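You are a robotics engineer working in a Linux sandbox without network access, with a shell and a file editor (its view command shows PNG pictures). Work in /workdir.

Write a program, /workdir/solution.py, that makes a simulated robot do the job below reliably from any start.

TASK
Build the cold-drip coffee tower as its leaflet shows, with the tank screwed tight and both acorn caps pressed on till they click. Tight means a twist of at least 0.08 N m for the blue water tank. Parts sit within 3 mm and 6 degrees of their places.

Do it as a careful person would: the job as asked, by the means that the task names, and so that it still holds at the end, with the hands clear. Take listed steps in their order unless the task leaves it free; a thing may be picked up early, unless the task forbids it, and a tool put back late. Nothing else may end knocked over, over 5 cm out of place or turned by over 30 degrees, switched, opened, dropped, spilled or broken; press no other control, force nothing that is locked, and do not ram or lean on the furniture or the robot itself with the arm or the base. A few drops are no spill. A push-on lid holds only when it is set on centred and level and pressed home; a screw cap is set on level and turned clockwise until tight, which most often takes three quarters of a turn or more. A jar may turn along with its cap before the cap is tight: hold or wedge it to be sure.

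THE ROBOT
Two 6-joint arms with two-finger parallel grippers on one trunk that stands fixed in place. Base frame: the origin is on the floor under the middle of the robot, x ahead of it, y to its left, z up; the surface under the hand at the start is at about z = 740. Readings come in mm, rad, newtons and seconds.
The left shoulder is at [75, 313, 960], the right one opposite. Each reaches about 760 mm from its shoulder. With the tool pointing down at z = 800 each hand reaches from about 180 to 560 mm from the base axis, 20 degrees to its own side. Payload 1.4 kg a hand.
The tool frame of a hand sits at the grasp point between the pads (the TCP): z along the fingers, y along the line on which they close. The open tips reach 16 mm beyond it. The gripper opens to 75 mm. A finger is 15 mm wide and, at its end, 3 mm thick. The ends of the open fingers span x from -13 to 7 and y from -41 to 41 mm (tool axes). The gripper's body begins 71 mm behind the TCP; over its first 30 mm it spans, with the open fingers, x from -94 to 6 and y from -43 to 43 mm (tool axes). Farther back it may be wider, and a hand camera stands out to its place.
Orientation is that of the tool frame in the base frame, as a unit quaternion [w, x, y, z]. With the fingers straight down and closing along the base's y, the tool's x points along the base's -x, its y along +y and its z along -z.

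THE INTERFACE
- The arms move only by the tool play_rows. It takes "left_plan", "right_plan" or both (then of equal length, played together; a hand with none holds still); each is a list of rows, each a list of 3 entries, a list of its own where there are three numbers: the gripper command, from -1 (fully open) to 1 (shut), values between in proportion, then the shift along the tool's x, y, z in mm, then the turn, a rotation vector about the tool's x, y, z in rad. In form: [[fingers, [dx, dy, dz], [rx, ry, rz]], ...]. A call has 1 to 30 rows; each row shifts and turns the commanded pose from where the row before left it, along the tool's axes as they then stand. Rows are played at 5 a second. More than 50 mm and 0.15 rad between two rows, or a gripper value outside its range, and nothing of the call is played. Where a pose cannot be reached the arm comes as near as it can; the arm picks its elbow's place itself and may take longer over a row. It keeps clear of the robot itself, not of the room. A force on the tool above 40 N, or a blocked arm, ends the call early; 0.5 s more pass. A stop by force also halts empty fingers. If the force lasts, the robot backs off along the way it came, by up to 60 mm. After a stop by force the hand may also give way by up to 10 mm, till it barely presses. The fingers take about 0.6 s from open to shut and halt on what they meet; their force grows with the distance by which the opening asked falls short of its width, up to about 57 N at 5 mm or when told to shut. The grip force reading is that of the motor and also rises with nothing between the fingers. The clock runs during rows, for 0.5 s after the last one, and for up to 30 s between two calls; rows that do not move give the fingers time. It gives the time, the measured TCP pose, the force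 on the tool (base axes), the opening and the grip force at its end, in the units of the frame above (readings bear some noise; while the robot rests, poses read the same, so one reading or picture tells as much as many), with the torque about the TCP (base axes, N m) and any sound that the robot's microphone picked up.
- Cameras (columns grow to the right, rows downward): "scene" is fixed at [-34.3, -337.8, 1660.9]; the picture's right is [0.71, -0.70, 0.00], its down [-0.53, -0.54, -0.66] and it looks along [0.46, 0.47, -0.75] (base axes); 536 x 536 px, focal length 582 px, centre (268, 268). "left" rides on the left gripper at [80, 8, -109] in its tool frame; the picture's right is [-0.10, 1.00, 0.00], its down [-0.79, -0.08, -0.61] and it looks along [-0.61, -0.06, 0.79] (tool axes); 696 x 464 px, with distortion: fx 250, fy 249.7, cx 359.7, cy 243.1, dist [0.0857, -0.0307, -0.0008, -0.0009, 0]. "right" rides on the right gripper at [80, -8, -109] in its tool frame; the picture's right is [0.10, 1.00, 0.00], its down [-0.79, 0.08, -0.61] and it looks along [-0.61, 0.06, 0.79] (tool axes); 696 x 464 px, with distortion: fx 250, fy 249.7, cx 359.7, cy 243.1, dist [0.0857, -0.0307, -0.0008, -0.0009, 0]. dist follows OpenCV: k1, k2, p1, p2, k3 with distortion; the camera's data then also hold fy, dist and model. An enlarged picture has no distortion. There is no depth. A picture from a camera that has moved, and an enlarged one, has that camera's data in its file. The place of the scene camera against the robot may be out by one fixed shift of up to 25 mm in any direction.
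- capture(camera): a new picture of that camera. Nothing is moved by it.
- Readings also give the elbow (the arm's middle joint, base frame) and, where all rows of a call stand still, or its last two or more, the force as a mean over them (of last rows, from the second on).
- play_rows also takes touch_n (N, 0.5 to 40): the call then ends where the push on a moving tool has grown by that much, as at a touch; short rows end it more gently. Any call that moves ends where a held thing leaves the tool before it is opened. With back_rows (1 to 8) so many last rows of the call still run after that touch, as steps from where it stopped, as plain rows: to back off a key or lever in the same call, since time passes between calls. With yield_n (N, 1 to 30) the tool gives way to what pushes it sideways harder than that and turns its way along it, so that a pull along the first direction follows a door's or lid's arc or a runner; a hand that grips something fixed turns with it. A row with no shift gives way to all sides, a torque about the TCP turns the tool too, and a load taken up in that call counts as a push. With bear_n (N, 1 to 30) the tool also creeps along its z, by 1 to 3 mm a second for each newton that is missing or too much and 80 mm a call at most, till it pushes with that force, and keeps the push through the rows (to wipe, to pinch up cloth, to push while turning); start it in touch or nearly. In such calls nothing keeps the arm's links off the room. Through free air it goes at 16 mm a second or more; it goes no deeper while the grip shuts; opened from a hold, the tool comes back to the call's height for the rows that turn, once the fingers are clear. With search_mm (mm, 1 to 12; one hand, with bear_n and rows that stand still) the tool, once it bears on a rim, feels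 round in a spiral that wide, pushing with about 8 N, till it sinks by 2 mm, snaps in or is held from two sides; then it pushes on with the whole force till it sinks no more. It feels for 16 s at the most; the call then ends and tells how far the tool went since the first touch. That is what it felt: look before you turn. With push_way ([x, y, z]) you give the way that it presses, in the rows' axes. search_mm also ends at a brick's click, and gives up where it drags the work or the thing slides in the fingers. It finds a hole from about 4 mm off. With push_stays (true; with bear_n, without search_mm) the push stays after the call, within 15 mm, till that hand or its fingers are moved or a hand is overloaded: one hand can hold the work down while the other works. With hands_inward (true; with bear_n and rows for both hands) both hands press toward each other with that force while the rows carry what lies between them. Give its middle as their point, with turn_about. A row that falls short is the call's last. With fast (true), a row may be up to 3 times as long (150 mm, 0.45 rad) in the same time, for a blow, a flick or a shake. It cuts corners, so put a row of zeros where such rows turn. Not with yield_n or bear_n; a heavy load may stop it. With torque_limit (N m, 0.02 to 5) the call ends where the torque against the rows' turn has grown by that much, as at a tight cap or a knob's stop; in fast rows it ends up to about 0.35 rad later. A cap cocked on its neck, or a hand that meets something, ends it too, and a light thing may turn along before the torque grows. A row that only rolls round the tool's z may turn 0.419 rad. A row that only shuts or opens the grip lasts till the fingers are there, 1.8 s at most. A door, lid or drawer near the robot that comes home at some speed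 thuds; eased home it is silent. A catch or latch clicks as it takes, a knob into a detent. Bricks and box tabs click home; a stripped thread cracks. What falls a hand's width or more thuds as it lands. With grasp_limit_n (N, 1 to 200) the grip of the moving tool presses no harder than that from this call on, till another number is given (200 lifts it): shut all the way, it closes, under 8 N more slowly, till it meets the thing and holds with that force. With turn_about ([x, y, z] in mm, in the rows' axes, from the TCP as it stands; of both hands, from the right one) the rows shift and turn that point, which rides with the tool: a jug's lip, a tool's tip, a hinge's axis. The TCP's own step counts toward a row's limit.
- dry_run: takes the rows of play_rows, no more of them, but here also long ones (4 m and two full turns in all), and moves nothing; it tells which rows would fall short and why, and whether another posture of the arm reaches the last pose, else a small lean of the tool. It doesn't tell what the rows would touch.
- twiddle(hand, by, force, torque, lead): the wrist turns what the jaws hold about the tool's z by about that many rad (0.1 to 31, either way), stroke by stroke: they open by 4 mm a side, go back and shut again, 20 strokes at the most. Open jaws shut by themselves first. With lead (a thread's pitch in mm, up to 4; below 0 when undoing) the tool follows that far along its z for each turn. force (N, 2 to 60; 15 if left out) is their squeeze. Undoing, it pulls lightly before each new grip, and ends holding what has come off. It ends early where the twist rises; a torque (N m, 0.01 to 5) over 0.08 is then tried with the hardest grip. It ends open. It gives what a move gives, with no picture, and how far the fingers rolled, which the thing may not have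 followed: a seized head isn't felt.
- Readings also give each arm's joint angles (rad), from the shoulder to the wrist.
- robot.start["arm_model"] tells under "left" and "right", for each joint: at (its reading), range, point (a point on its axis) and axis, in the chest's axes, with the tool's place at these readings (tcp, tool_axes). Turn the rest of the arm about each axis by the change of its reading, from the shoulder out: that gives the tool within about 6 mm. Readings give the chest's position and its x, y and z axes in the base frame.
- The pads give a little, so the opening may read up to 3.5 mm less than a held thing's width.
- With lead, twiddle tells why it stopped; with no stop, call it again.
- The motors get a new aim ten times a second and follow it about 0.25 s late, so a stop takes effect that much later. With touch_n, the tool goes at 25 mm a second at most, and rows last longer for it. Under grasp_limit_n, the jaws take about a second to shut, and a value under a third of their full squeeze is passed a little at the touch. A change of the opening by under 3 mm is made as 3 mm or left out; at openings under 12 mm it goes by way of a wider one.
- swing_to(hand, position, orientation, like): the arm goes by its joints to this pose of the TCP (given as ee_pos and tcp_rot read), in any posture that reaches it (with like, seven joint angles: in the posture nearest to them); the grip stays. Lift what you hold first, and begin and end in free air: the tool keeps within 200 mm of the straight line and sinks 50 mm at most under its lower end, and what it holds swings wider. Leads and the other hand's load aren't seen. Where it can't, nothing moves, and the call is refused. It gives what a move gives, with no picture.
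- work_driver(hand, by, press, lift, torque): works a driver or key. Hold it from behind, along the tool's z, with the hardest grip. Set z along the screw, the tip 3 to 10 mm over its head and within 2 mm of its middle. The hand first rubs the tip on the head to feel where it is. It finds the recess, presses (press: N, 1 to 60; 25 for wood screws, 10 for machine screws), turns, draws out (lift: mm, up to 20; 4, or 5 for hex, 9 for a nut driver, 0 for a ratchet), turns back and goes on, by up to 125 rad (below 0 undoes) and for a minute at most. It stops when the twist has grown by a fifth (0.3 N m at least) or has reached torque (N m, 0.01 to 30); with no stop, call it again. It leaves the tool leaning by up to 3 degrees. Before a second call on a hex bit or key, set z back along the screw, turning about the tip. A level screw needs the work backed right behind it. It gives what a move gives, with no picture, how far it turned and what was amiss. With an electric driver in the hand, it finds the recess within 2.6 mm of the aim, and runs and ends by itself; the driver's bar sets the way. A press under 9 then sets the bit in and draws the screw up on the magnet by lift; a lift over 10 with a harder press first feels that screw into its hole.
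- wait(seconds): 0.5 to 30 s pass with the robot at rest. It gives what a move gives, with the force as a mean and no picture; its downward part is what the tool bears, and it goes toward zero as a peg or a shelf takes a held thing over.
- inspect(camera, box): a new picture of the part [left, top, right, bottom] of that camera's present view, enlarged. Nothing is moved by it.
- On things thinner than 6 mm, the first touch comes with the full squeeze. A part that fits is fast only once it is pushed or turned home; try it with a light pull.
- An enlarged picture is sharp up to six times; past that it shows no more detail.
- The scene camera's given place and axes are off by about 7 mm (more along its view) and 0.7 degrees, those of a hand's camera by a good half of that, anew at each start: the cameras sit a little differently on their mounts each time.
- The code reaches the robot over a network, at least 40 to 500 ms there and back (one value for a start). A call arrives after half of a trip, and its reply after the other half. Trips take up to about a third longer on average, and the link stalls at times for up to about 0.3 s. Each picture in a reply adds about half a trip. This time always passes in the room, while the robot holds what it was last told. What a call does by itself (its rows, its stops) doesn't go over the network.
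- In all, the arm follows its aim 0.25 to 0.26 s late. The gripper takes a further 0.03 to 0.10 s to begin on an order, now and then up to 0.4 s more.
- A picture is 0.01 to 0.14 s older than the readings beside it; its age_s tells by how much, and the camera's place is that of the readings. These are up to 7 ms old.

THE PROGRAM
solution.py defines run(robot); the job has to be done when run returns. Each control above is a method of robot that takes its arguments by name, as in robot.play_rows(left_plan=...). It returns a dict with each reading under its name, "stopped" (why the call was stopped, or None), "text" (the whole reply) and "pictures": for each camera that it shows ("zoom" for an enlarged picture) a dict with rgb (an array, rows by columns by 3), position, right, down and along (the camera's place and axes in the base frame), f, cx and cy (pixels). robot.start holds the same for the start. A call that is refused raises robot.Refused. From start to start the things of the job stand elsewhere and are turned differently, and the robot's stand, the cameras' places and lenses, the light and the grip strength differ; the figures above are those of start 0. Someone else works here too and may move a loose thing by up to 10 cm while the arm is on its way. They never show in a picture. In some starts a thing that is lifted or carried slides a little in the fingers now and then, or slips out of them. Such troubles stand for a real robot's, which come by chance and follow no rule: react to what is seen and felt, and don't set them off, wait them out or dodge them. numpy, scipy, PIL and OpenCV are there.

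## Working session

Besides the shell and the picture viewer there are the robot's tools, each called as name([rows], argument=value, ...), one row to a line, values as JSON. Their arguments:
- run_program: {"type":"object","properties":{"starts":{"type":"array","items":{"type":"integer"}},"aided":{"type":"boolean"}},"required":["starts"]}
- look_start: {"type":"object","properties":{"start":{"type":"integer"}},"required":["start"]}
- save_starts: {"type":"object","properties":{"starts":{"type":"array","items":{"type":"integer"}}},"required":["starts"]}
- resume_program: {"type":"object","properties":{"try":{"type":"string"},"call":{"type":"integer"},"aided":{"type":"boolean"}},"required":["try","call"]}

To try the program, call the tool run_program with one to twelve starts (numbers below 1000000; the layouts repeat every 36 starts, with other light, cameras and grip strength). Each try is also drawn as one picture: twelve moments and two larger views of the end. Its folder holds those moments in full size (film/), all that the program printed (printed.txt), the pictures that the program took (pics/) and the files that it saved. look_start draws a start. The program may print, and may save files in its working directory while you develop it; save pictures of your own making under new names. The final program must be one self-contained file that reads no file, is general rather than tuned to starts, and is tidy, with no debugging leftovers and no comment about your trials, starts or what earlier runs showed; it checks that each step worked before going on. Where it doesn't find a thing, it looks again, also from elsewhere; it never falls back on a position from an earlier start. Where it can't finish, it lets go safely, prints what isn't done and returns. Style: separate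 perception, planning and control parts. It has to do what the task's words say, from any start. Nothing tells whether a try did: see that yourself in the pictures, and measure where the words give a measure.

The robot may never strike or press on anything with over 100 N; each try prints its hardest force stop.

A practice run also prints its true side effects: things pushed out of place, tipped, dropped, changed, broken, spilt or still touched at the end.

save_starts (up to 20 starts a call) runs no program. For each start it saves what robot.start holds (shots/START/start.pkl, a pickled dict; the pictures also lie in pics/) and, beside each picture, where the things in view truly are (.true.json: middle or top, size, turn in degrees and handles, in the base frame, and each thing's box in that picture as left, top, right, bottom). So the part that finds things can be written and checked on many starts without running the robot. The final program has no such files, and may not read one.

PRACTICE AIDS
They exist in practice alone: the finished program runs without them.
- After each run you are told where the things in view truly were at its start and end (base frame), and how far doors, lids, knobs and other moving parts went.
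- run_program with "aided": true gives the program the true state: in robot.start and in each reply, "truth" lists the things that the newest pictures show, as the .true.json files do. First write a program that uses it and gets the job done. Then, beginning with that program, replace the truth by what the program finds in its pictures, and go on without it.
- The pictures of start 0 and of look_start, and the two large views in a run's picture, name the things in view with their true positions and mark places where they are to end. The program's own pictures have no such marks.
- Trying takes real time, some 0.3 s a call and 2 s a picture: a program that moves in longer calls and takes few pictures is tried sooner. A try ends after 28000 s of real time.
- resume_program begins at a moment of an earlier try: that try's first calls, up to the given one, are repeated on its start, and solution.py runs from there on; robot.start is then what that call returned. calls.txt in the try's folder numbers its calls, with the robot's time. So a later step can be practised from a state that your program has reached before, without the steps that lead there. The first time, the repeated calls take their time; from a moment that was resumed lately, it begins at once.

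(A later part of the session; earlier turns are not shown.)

View /workdir/tmp/m.png

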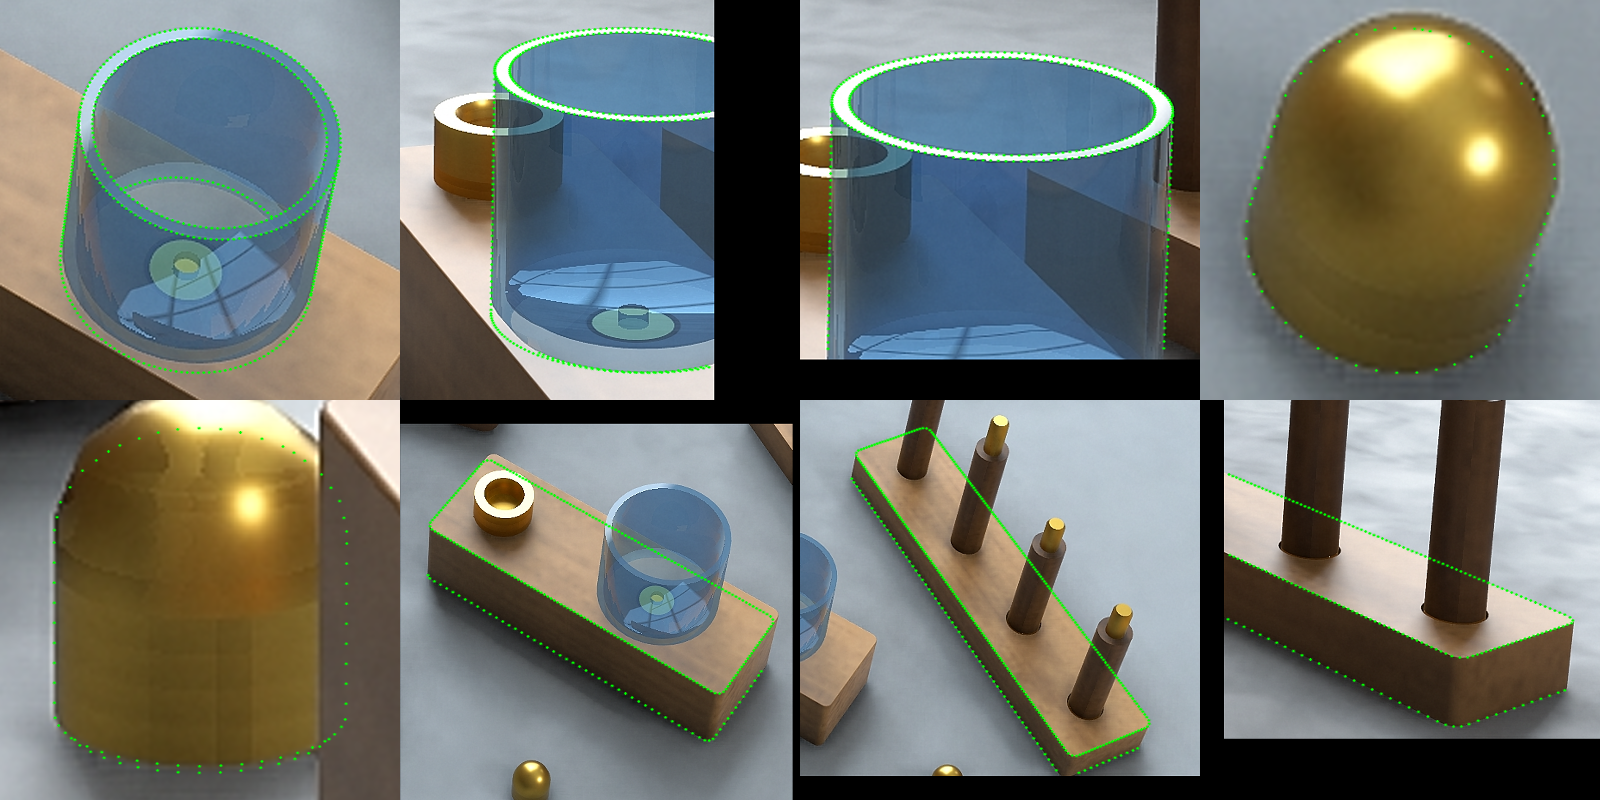

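View /workdir/tmp/m2.png

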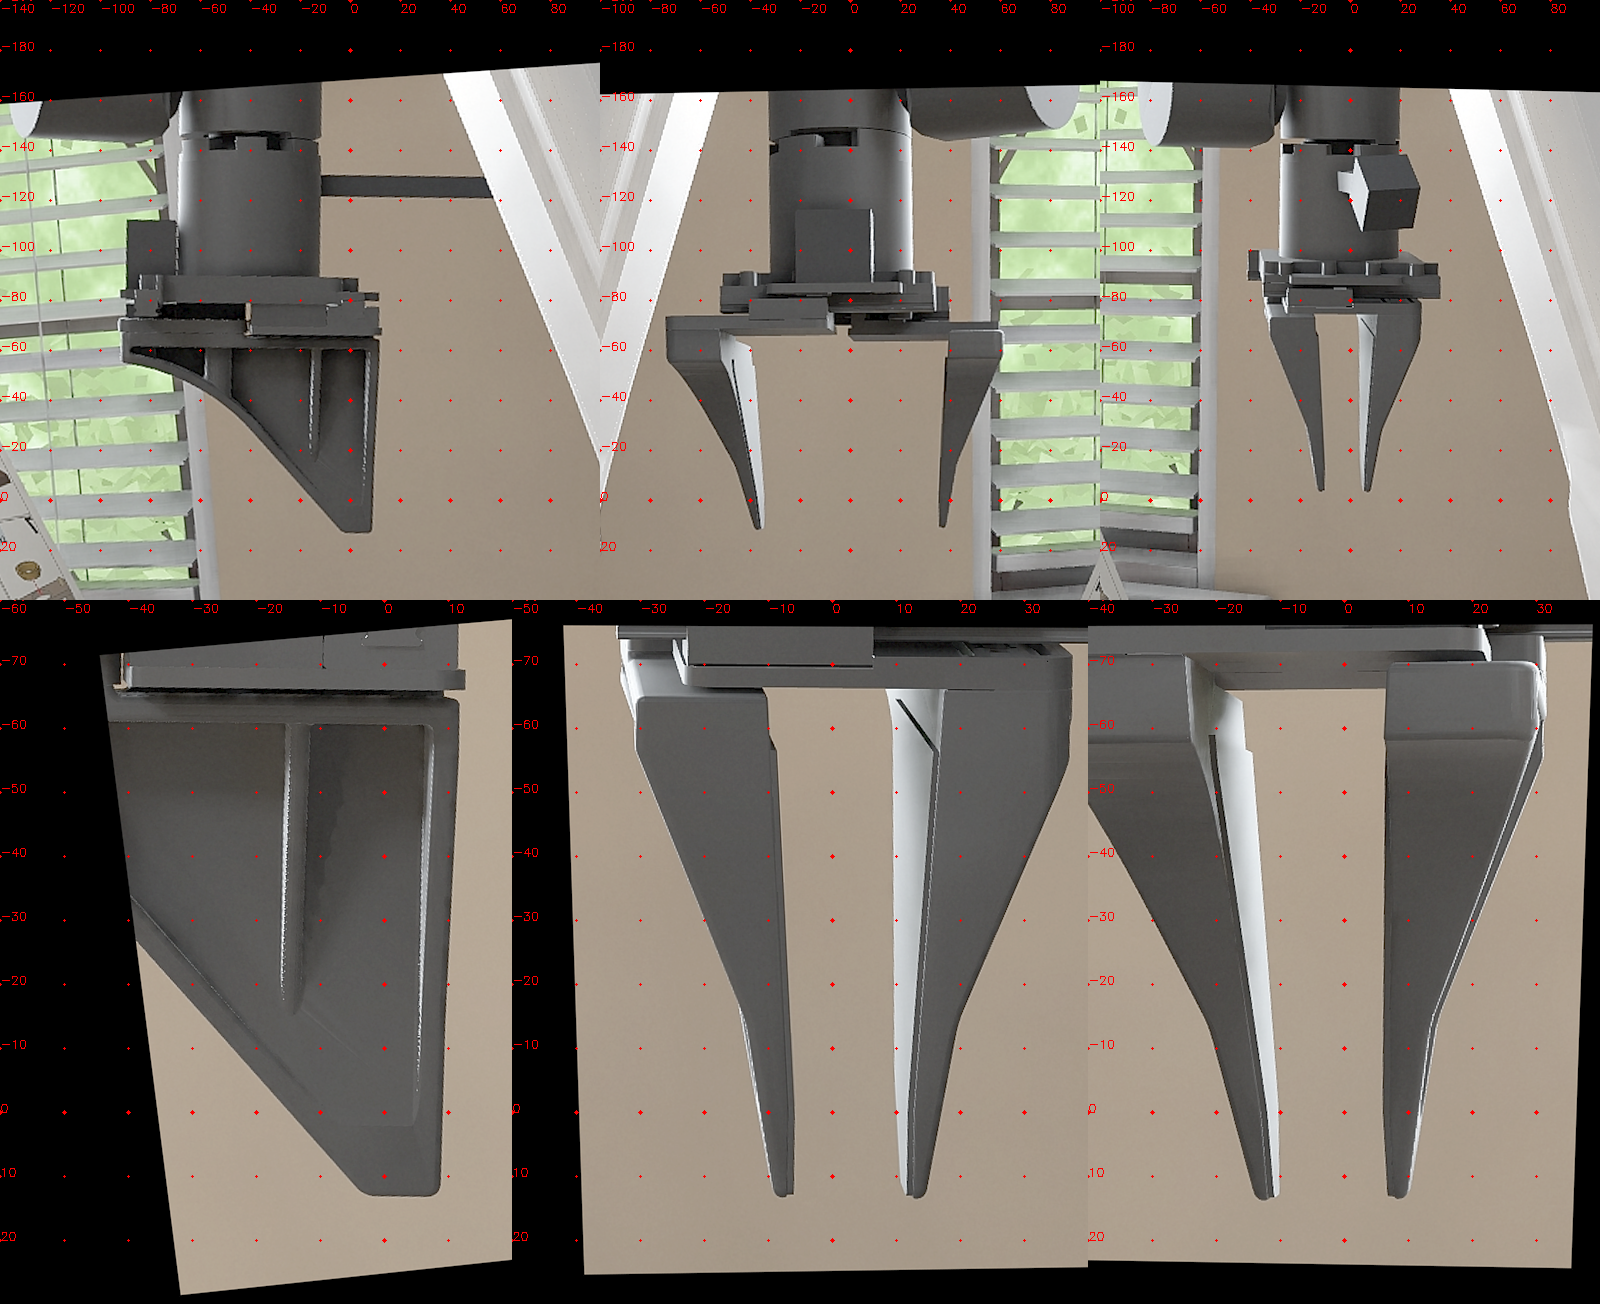

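```bash
cd /workdir && ls -la . src dev runs shots | head -120 && cat build.py
```

```text
.:
total 52
drwxr-xr-x  9 agent agent 4096 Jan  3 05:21 .
drwxr-xr-x 22 root  root  4096 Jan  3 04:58 ..
-rw-r--r--  1 agent agent  269 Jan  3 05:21 build.py
drwxr-xr-x  3 agent agent 4096 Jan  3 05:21 dev
-rw-r--r--  1 agent agent  528 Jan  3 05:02 mont.py
drwxr-xr-x  2 agent agent 4096 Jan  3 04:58 pics
drwxr-xr-x  9 agent agent 4096 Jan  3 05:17 runs
drwxr-xr-x 22 agent agent 4096 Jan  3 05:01 shots
-rw-r--r--  1 agent agent 2023 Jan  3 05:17 solution.py
drwxr-xr-x  2 agent agent 4096 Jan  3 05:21 src
drwxr-xr-x  3 agent agent 4096 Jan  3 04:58 start0
drwxr-xr-x  2 agent agent 4096 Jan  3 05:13 tmp

dev:
total 60
drwxr-xr-x 3 agent agent  4096 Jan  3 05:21 .
drwxr-xr-x 9 agent agent  4096 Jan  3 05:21 ..
drwxr-xr-x 2 agent agent  4096 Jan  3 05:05 __pycache__
-rw-r--r-- 1 agent agent  6300 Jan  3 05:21 dims.py
-rw-r--r-- 1 agent agent  3830 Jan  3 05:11 fitkin.py
-rw-r--r-- 1 agent agent  4239 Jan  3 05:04 lib0.py
-rw-r--r-- 1 agent agent  1066 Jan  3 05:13 plot.py
-rw-r--r-- 1 agent agent  4652 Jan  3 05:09 sfm.py
-rw-r--r-- 1 agent agent 13203 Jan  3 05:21 sol.py

runs:
total 36
drwxr-xr-x 9 agent agent 4096 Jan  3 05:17 .
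drwxr-xr-x 9 agent agent 4096 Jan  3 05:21 ..
drwxr-xr-x 4 agent agent 4096 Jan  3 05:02 002_start0
drwxr-xr-x 4 agent agent 4096 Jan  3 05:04 003_start0
drwxr-xr-x 4 agent agent 4096 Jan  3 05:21 004_start0
drwxr-xr-x 4 agent agent 4096 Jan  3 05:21 004_start1
drwxr-xr-x 4 agent agent 4096 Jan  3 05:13 005_start1
drwxr-xr-x 4 agent agent 4096 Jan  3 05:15 006_start1
drwxr-xr-x 4 agent agent 4096 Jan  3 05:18 007_start1

shots:
total 88
drwxr-xr-x 22 agent agent 4096 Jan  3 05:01 .
drwxr-xr-x  9 agent agent 4096 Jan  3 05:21 ..
drwxr-xr-x  3 agent agent 4096 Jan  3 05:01 0
drwxr-xr-x  3 agent agent 4096 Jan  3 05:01 1
drwxr-xr-x  3 agent agent 4096 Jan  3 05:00 10
drwxr-xr-x  3 agent agent 4096 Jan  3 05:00 11
drwxr-xr-x  3 agent agent 4096 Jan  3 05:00 12
drwxr-xr-x  3 agent agent 4096 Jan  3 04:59 13
drwxr-xr-x  3 agent agent 4096 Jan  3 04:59 14
drwxr-xr-x  3 agent agent 4096 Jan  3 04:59 15
drwxr-xr-x  3 agent agent 4096 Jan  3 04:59 16
drwxr-xr-x  3 agent agent 4096 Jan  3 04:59 17
drwxr-xr-x  3 agent agent 4096 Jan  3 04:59 18
drwxr-xr-x  3 agent agent 4096 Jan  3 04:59 19
drwxr-xr-x  3 agent agent 4096 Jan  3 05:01 2
drwxr-xr-x  3 agent agent 4096 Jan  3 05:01 3
drwxr-xr-x  3 agent agent 4096 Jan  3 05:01 4
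drwxr-xr-x  3 agent agent 4096 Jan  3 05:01 5
drwxr-xr-x  3 agent agent 4096 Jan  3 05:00 6
drwxr-xr-x  3 agent agent 4096 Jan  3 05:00 7
drwxr-xr-x  3 agent agent 4096 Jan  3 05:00 8
drwxr-xr-x  3 agent agent 4096 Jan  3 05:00 9

src:
total 24
drwxr-xr-x 2 agent agent 4096 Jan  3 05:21 .
drwxr-xr-x 9 agent agent 4096 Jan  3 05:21 ..
-rw-r--r-- 1 agent agent 5584 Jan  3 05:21 10_geometry.py
-rw-r--r-- 1 agent agent 7619 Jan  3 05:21 20_shapes.py
import glob,sys
src=''.join(open(f).read() for f in sorted(glob.glob('/workdir/src/*.py')))
open('/workdir/dev/sol.py','w').write(src)
if len(sys.argv)>1:
    open('/workdir/solution.py','w').write(src+('' if sys.argv[1]=='final' else '\n\n'+open(sys.argv[1]).read()))
```

```bash
cd /workdir && cat src/10_geometry.py src/20_shapes.py dev/lib0.py
```

```text
"""Builds the cold-drip coffee tower with two soft arms and their hand cameras.

The file runs from the ground up: geometry, shapes, perception, planning, control, the job.
Lengths are in mm, angles in rad, forces in N; poses are 4 x 4 matrices in the base frame.
"""
import itertools

import cv2
import numpy as np
from scipy.sparse import coo_matrix
from scipy.sparse.csgraph import connected_components
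from scipy.spatial import ConvexHull
from scipy.spatial.transform import Rotation

# ======================================================================================
# Geometry and kinematics
# ======================================================================================

DEG = np.pi / 180
UP = np.array([0.0, 0.0, 1.0])
TABLE_Z = 740.0
HANDS = ("left", "right")
SIDE = {"left": 1, "right": -1}
OTHER = {"left": "right", "right": "left"}
SHOULDER = {hand: np.array([60.0, 300.0 * side, 960.0]) for hand, side in SIDE.items()}
SHOULDER_OUT, UPPER_ARM, FOREARM, FOREARM_RISE, WRIST_LINK = 20.0, 264.0, 245.0, 60.0, 74.05
WRIST_TO_TCP = np.array([44.0, 0.0, 166.3])
TOOL_AXES = np.array([[0.0, 0.0, 1.0], [0.0, 1.0, 0.0], [-1.0, 0.0, 0.0]])
JOINT_LOW = np.array([-2.583, -1.535, 0.035, -1.535, 0.035, -2.059])
JOINT_HIGH = np.array([3.019, 2.059, 3.054, 1.535, 3.106, 2.059])
FULL_OPENING = 75.0


def rot(vector):
    return cv2.Rodrigues(np.asarray(vector, float))[0]


def rotvec(matrix):
    return Rotation.from_matrix(matrix[:3, :3]).as_rotvec()


def pose(position=(0, 0, 0), turn=(0, 0, 0)):
    """A pose from a position and a rotation vector or matrix."""
    result = np.eye(4)
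    result[:3, :3] = turn if np.ndim(turn) == 2 else rot(turn)
    result[:3, 3] = position
    return result


def inverse(frame):
    return pose(-frame[:3, 3] @ frame[:3, :3], frame[:3, :3].T)


def apply(frame, points):
    return np.asarray(points) @ frame[:3, :3].T + frame[:3, 3]


def shifted(frame, shift):
    return pose(frame[:3, 3] + shift, frame[:3, :3])


def turned(frame, turn, centre):
    """The frame turned by a rotation vector about a point, both in base axes."""
    return pose(centre, turn) @ shifted(frame, -np.asarray(centre))


def blend(first, last, share):
    step = inverse(first) @ last
    return first @ pose(step[:3, 3] * share, rotvec(step) * share)


def norm(vectors):
    return np.sqrt(np.sum(np.square(vectors), axis=-1))


def unit(vectors):
    return vectors / (norm(vectors)[..., None] + 1e-12)


def wrapped(angle, period=2 * np.pi):
    return (angle + period / 2) % period - period / 2


def yaw_of(frame):
    return np.arctan2(frame[1, 0], frame[0, 0])


def tilt_of(frame):
    return np.arccos(np.clip(frame[2, 2], -1, 1))


def adjoint(frame):
    """Maps a small shift and turn in the frame's own axes to a twist about the base origin."""
    result = np.zeros((6, 6))
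    result[:3, :3] = result[3:, 3:] = frame[:3, :3]
    result[:3, 3:] = np.cross(frame[:3, 3], frame[:3, :3].T).T
    return result


def tool_pose(position, tilt, heading, roll=0.0):
    """The tool leaning by tilt from straight down toward heading; at no roll the jaws are level."""
    return pose(position, rot(heading * UP) @ rot([0, np.pi - tilt, 0]) @ rot(roll * UP))


def bearing(hand, point):
    return np.arctan2(point[1] - SHOULDER[hand][1], point[0] - SHOULDER[hand][0])


def chain(hand, joints):
    """The tool's pose, and a point and the axis of each of the six joints."""
    side = SIDE[hand]
    plane = rot(-side * joints[0] * UP)
    upper, fore, wrist = (plane @ rot([0, pitch, 0]) for pitch in np.cumsum(joints[1:4]) - np.pi / 2)
    links = [SHOULDER[hand], plane[:, 0] * SHOULDER_OUT, upper[:, 0] * UPPER_ARM,
             fore @ [FOREARM, 0, FOREARM_RISE], wrist[:, 0] * WRIST_LINK, np.zeros(3)]
    points = np.cumsum(links, axis=0)
    tool = wrist @ rot(side * (joints[4] - np.pi / 2) * UP) @ rot([-side * joints[5], 0, 0]) @ TOOL_AXES
    axes = np.array([-side * UP, plane[:, 1], plane[:, 1], plane[:, 1], side * wrist[:, 2], -side * tool[:, 2]])
    return pose(points[5] + tool @ WRIST_TO_TCP, tool), points, axes


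def forward(hand, joints):
    return chain(hand, joints)[0]


def solve_joints(hand, tools):
    """Joint angles for one tool pose or a stack of them, and how far (rad) they stay from any limit."""
    side = SIDE[hand]
    axes = tools[..., :3, :3]
    x, y, z = np.moveaxis(tools[..., :3, 3] - axes @ WRIST_TO_TCP - SHOULDER[hand], -1, 0)
    yaw = np.arctan2(y, x)
    axes = axes @ TOOL_AXES.T
    cos, sin = np.cos(yaw)[..., None], np.sin(yaw)[..., None]
    ahead = cos * axes[..., 0, :] + sin * axes[..., 1, :]
    across = cos * axes[..., 1, :] - sin * axes[..., 0, :]
    pitch = np.arctan2(-axes[..., 2, 0], ahead[..., 0]) + np.pi / 2
    out = np.hypot(x, y) - SHOULDER_OUT - WRIST_LINK * np.sin(pitch)
    high = z - WRIST_LINK * np.cos(pitch)
    fore = np.hypot(FOREARM, FOREARM_RISE)
    stretch = (out ** 2 + high ** 2 - UPPER_ARM ** 2 - fore ** 2) / (2 * UPPER_ARM * fore)
    bend = np.arccos(np.clip(stretch, -1, 1))
    shoulder = np.arctan2(out, high) - np.arctan2(fore * np.sin(bend), UPPER_ARM + fore * np.cos(bend))
    elbow = bend + np.arctan2(FOREARM_RISE, FOREARM)
    joints = np.stack([-side * yaw, shoulder, elbow, pitch - shoulder - elbow,
                       np.pi / 2 + side * np.arcsin(np.clip(across[..., 0], -1, 1)),
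                       side * np.arctan2(across[..., 2], across[..., 1])], axis=-1)
    room = np.minimum(joints - JOINT_LOW, JOINT_HIGH - joints).min(axis=-1)
    return joints, np.minimum(room, np.where(stretch < 1, bend / 4, 1 - stretch))


# ======================================================================================
# Shapes: each gives a signed distance and the edges that a camera sees on it
# ======================================================================================

def circle(radius, height, step, centre=(0, 0), start=0.0, sweep=2 * np.pi):
    """Rows of point and tangent along a level arc."""
    count = max(int(radius * sweep / step), int(2 * sweep))
    angle = start + (np.arange(count) + 0.5) * sweep / count
    cos, sin, zero = np.cos(angle), np.sin(angle), np.zeros(count)
    return np.c_[centre[0] + radius * cos, centre[1] + radius * sin, zero + height, -sin, cos, zero]


def segment(first, last, step):
    """Rows of point and tangent along a straight line."""
    span = np.subtract(last, first)
    count = max(int(norm(span) / step), 1)
    share = (np.arange(count)[:, None] + 0.5) / count
    return np.c_[first + share * span, np.tile(unit(span), (count, 1))]


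def box_distance(*excesses):
    excess = np.stack(excesses, axis=-1)
    return norm(np.maximum(excess, 0)) + np.minimum(excess.max(axis=-1), 0)


class Lathe:
    """A solid of revolution about z; the profile lists (radius, height) counter-clockwise."""
    CELL = 0.25

    def __init__(self, profile, clear=False):
        self.profile = np.array(profile, float)
        self.clear = clear
        self.radius, self.height = self.profile.max(axis=0)
        self.low = np.array([-self.radius, -self.radius, 0])
        self.high = np.array([self.radius, self.radius, self.height])
        spans = np.roll(self.profile, -1, axis=0) - self.profile
        self.normals = unit(np.c_[spans[:, 1], -spans[:, 0]])
        grid = np.stack(np.meshgrid(np.arange(0, self.radius + 1, self.CELL),
                                    np.arange(0, self.height + 1, self.CELL), indexing="ij"), axis=-1) + 1e-6
        self.table = np.full(grid.shape[:2], np.inf)
        inside = np.zeros(grid.shape[:2], bool)
        for corner, span in zip(self.profile, spans):
            offset = grid - corner
            if corner[0] > 0 or span[0] > 0:
                share = np.clip(offset @ span / (span @ span), 0, 1)
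                self.table = np.minimum(self.table, norm(offset - share[..., None] * span))
            if span[1]:
                share = offset[..., 1] / span[1]
                inside ^= (share > 0) & (share < 1) & (offset[..., 0] < share * span[0])
        self.table[inside] *= -1

    def distance(self, points):
        radius, height = np.hypot(points[..., 0], points[..., 1]), points[..., 2]
        near_radius, near_height = np.minimum(radius, self.radius), np.clip(height, 0, self.height)
        inner = self.table[np.rint(near_radius / self.CELL).astype(int), np.rint(near_height / self.CELL).astype(int)]
        outer = np.hypot(radius - near_radius, height - near_height)
        return np.where(outer > 0, np.hypot(outer, inner), inner)

    def edges(self, eye, step):
        eye_radius, eye_angle = np.hypot(eye[0], eye[1]) + 1e-9, np.arctan2(eye[1], eye[0])
        rows = []
        for index, (radius, height) in enumerate(self.profile):
            before, after = self.normals[index - 1], self.normals[index]
            end = self.profile[(index + 1) % len(self.profile)]
            if radius > 0:
                ring = circle(radius, height, step)
                sight = np.c_[ring[:, :2] @ eye[:2] / radius - radius, eye[2] - ring[:, 2]]
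                faces = (sight @ before > 0).astype(int) + (sight @ after > 0)
                rows.append(ring[(faces == 1) | ((faces == 2) & (before @ after < 0.8))])
            if after[0] > 0.05:
                cos = (radius - after[1] * (eye[2] - height) / after[0]) / eye_radius
                for angle in eye_angle + np.arccos(cos) * np.array([-1, 1]) if abs(cos) < 1 else ():
                    out = np.array([np.cos(angle), np.sin(angle), 0])
                    rows.append(segment(radius * out + height * UP, end[0] * out + end[1] * UP, step))
        return np.vstack(rows)


class Plate:
    """A board with rounded corners; holes lie along x as (x, half width, depth, is square)."""
    clear = False

    def __init__(self, length, width, height, corner, holes=()):
        self.height, self.corner, self.holes = height, corner, holes
        self.high = np.array([length / 2, width / 2, height])
        self.low = self.high * [-1, -1, 0]
        self.radius = norm(self.high[:2])

    def distance(self, points):
        x, y, z = np.moveaxis(points, -1, 0)
        inner = self.high[:2] - self.corner
        rim = box_distance(np.abs(x) - inner[0], np.abs(y) - inner[1]) - self.corner
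        result = box_distance(rim, np.abs(z - self.height / 2) - self.height / 2)
        for centre, half, depth, square in self.holes:
            wall = half - (np.maximum(np.abs(x - centre), np.abs(y)) if square else np.hypot(x - centre, y))
            result = np.maximum(result, wall if depth >= self.height else np.minimum(wall, z - self.height + depth))
        return result

    def rim(self, height, step):
        rows = []
        centres = (self.high[:2] - self.corner) * np.array([[1, 1], [-1, 1], [-1, -1], [1, -1]])
        for quarter, centre in enumerate(centres):
            angle = quarter * np.pi / 2
            out = self.corner * np.array([np.cos(angle), np.sin(angle)])
            rows.append(circle(self.corner, height, step, centre, angle, np.pi / 2))
            rows.append(segment([*(centres[quarter - 1] + out), height], [*(centre + out), height], step))
        return np.vstack(rows)

    def top_edges(self, step):
        rows = [self.rim(self.height, 1.5 * step)]
        for centre, half, _, square in self.holes:
            if square:
                corners = [[centre + x * half, y * half, self.height] for x, y in ((1, 1), (-1, 1), (-1, -1), (1, -1))]
                rows += [segment(corners[k - 1], corners[k], step) for k in range(4)]
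            else:
                rows.append(circle(half, self.height, step, (centre, 0)))
        return np.vstack(rows)

    def edges(self, eye, step):
        foot = self.rim(0.0, 3 * step)
        facing = np.sum(np.cross(foot[:, 3:], UP) * (eye - foot[:, :3]), axis=1) > 0
        return np.vstack([self.top_edges(step), foot[facing]])


class Convex:
    """The convex hull of some corners."""
    clear = False

    def __init__(self, corners):
        self.corners = np.array(corners, float)
        self.low, self.high = self.corners.min(axis=0), self.corners.max(axis=0)
        self.planes = np.unique(ConvexHull(self.corners).equations.round(6), axis=0)

    def distance(self, points):
        return (points @ self.planes[:, :3].T + self.planes[:, 3]).max(axis=-1)


def hidden(points, eye, solids):
    """Which points are screened from the eye by any of the (shape, pose) solids."""
    result = np.zeros(len(points), bool)
    for shape, frame in solids:
        local = inverse(frame)
        start = apply(local, points)
        ray = apply(local, eye) - start
        length = norm(ray)
        ray = ray / length[:, None] + 1e-9
        bounds = np.sort([(shape.low - start) / ray, (shape.high - start) / ray], axis=0)
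        at, leave = np.maximum(bounds[0].max(axis=1), 0.8), np.minimum(bounds[1].min(axis=1), length)
        live = np.nonzero((at < leave) & ~result)[0]
        while len(live):
            gap = shape.distance(start[live] + at[live, None] * ray[live])
            result[live[gap < -0.2]] = True
            at[live] += np.maximum(gap, 1.2)
            live = live[(gap >= -0.2) & (at[live] < leave[live])]
    return result
import numpy as np, pickle, time
from scipy.spatial.transform import Rotation as Rot
np.set_printoptions(precision=3,suppress=True,linewidth=200)
SIDE={'left':1,'right':-1}
def rv(v): return Rot.from_rotvec(v).as_matrix()
def vr(R): return Rot.from_matrix(R).as_rotvec()
def pose(R,t):
    T=np.eye(4);T[:3,:3]=R;T[:3,3]=t;return T
def inv(T): return pose(T[:3,:3].T,-T[:3,:3].T@T[:3,3])
R0=np.array([[0,0,1.],[0,1,0],[-1,0,0]])
LO=np.array([-2.583,-1.535,0.035,-1.535,0.035,-2.059]);HI=np.array([3.019,2.059,3.054,1.535,3.106,2.059])
def fk(hand,q):
    s=SIDE[hand]
    a=q[1]+q[2];b=a+q[3]
    r=20+264*np.sin(q[1])+245*np.sin(a)-60*np.cos(a)+74.05*np.sin(b)
    z=264*np.cos(q[1])+245*np.cos(a)+60*np.sin(a)+74.05*np.cos(b)
    Y=rv([0,0,-s*q[0]])
    R=Y@rv([0,b-np.pi/2,0])@rv([0,0,s*(q[4]-np.pi/2)])@rv([-s*q[5],0,0])@R0
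    return pose(R,np.array([60,300*s,960])+Y@[r,0,z]+R@[44,0,166.3])
def ik(hand,T):
    s=SIDE[hand];R=T[:3,:3]
    W=T[:3,3]-R@[44,0,166.3]-[60,300*s,960]
    yaw=np.arctan2(W[1],W[0])
    M=rv([0,0,-yaw])@R@R0.T
    p,y,x=Rot.from_matrix(M).as_euler('YZX')
    b=p+np.pi/2
    r=np.hypot(W[0],W[1])-20-74.05*np.sin(b);z=W[2]-74.05*np.cos(b)
    L=np.hypot(245,60);d=np.hypot(r,z)
    c=(d*d-264**2-L*L)/(2*264*L)
    if abs(c)>1: return None
    e=np.arccos(c)
    q2=np.arctan2(r,z)-np.arctan2(L*np.sin(e),264+L*c)
    q3=e+np.arctan2(60,245)
    q=np.array([-s*yaw,q2,q3,b-q2-q3,np.pi/2+s*y,-s*x])
    if (q<LO).any() or (q>HI).any(): return None
    return q
def tool(p,tilt=0,az=0,roll=0):
    t,a,r=np.radians([tilt,az,roll])
    return pose(rv([0,0,a])@rv([0,-t,0])@np.diag([-1.,1,-1])@rv([0,0,r]),p)
def readpose(r,h):
    q=r[h+'_tcp_rot'];return pose(Rot.from_quat(list(q[1:])+[q[0]]).as_matrix(),r[h+'_ee_pos'])
def readq(r,h): return np.delete(r[h+'_joint angles'],2)
def campose(p): return pose(np.array([p['right'],p['down'],p['along']]).T,p['position'])
class Rec:
    def __init__(s,robot):
        s._r=robot;s.start=robot.start;s.Refused=robot.Refused;s.f=open('log.pkl','wb');s.tag=None
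        s._put('start',{},robot.start)
    def _put(s,name,kw,r):
        r=dict(r);r['pictures']={c:{k:v for k,v in p.items() if k!='rgb'} for c,p in r.get('pictures',{}).items()}
        pickle.dump(dict(name=name,kw=kw,r=r,tag=s.tag),s.f);s.f.flush()
    def __getattr__(s,name):
        def f(**kw):
            r=getattr(s._r,name)(**kw);s._put(name,kw,r);return r
        return f
def load(run):
    import glob
    out=[]
    with open(run+'/log.pkl','rb') as f:
        while True:
            try: out.append(pickle.load(f))
            except EOFError: break
    pics=[p for p in sorted(glob.glob(run+'/pics/*.png'),key=lambda p:int(p.split('/')[-1].split('_')[0])) if not p.split('/')[-1].startswith('000_')]
    i=0
    for e in out[1:]:
        for c,p in e['r']['pictures'].items():
            if i<len(pics): p['file']=pics[i]
            i+=1
    return out
class Arm:
    def __init__(s,robot,h):
        s.robot=robot;s.h=h;s.r=robot.start;s.cmd=readpose(s.r,h);s.g=-1
    def rows(s,Ts):
        out=[];c=s.cmd
        for T in Ts:
            D=inv(c)@T;out.append([s.g,D[:3,3].tolist(),vr(D[:3,:3]).tolist()]);c=T
        return out
    def play(s,Ts,**kw):
        for i in range(0,len(Ts),30):
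            rows=s.rows(Ts[i:i+30]);s.cmd=Ts[i:i+30][-1]
            s.robot.tag=dict(h=s.h,cmd=s.cmd)
            s.r=s.robot.play_rows(**{s.h+'_plan':rows},**kw)
            if s.r['stopped']: print('STOPPED',s.r['stopped']);break
        return s.r
    def jmove(s,T,hold=0):
        q0=ik(s.h,s.cmd);q1=ik(s.h,T)
        n=1
        while True:
            Ts=[fk(s.h,q0+(q1-q0)*k/n) for k in range(1,n+1)]
            if all(np.linalg.norm(r[1])<45 and np.linalg.norm(r[2])<0.14 for r in s.rows(Ts)): break
            n+=1
        return s.play(Ts+[T]*hold)
    def line(s,T,step=40,hold=0,**kw):
        D=inv(s.cmd)@T;w=vr(D[:3,:3]);n=int(max(np.linalg.norm(D[:3,3])/step,np.linalg.norm(w)/0.14))+1
        return s.play([s.cmd@pose(rv(w*k/n),D[:3,3]*k/n) for k in range(1,n+1)]+[T]*hold,**kw)
    def grip(s,w,**kw):
        s.g=float(1-2*w/75);return s.play([s.cmd],**kw)
    @property
    def T(s): return readpose(s.r,s.h)
    @property
    def q(s): return readq(s.r,s.h)
```

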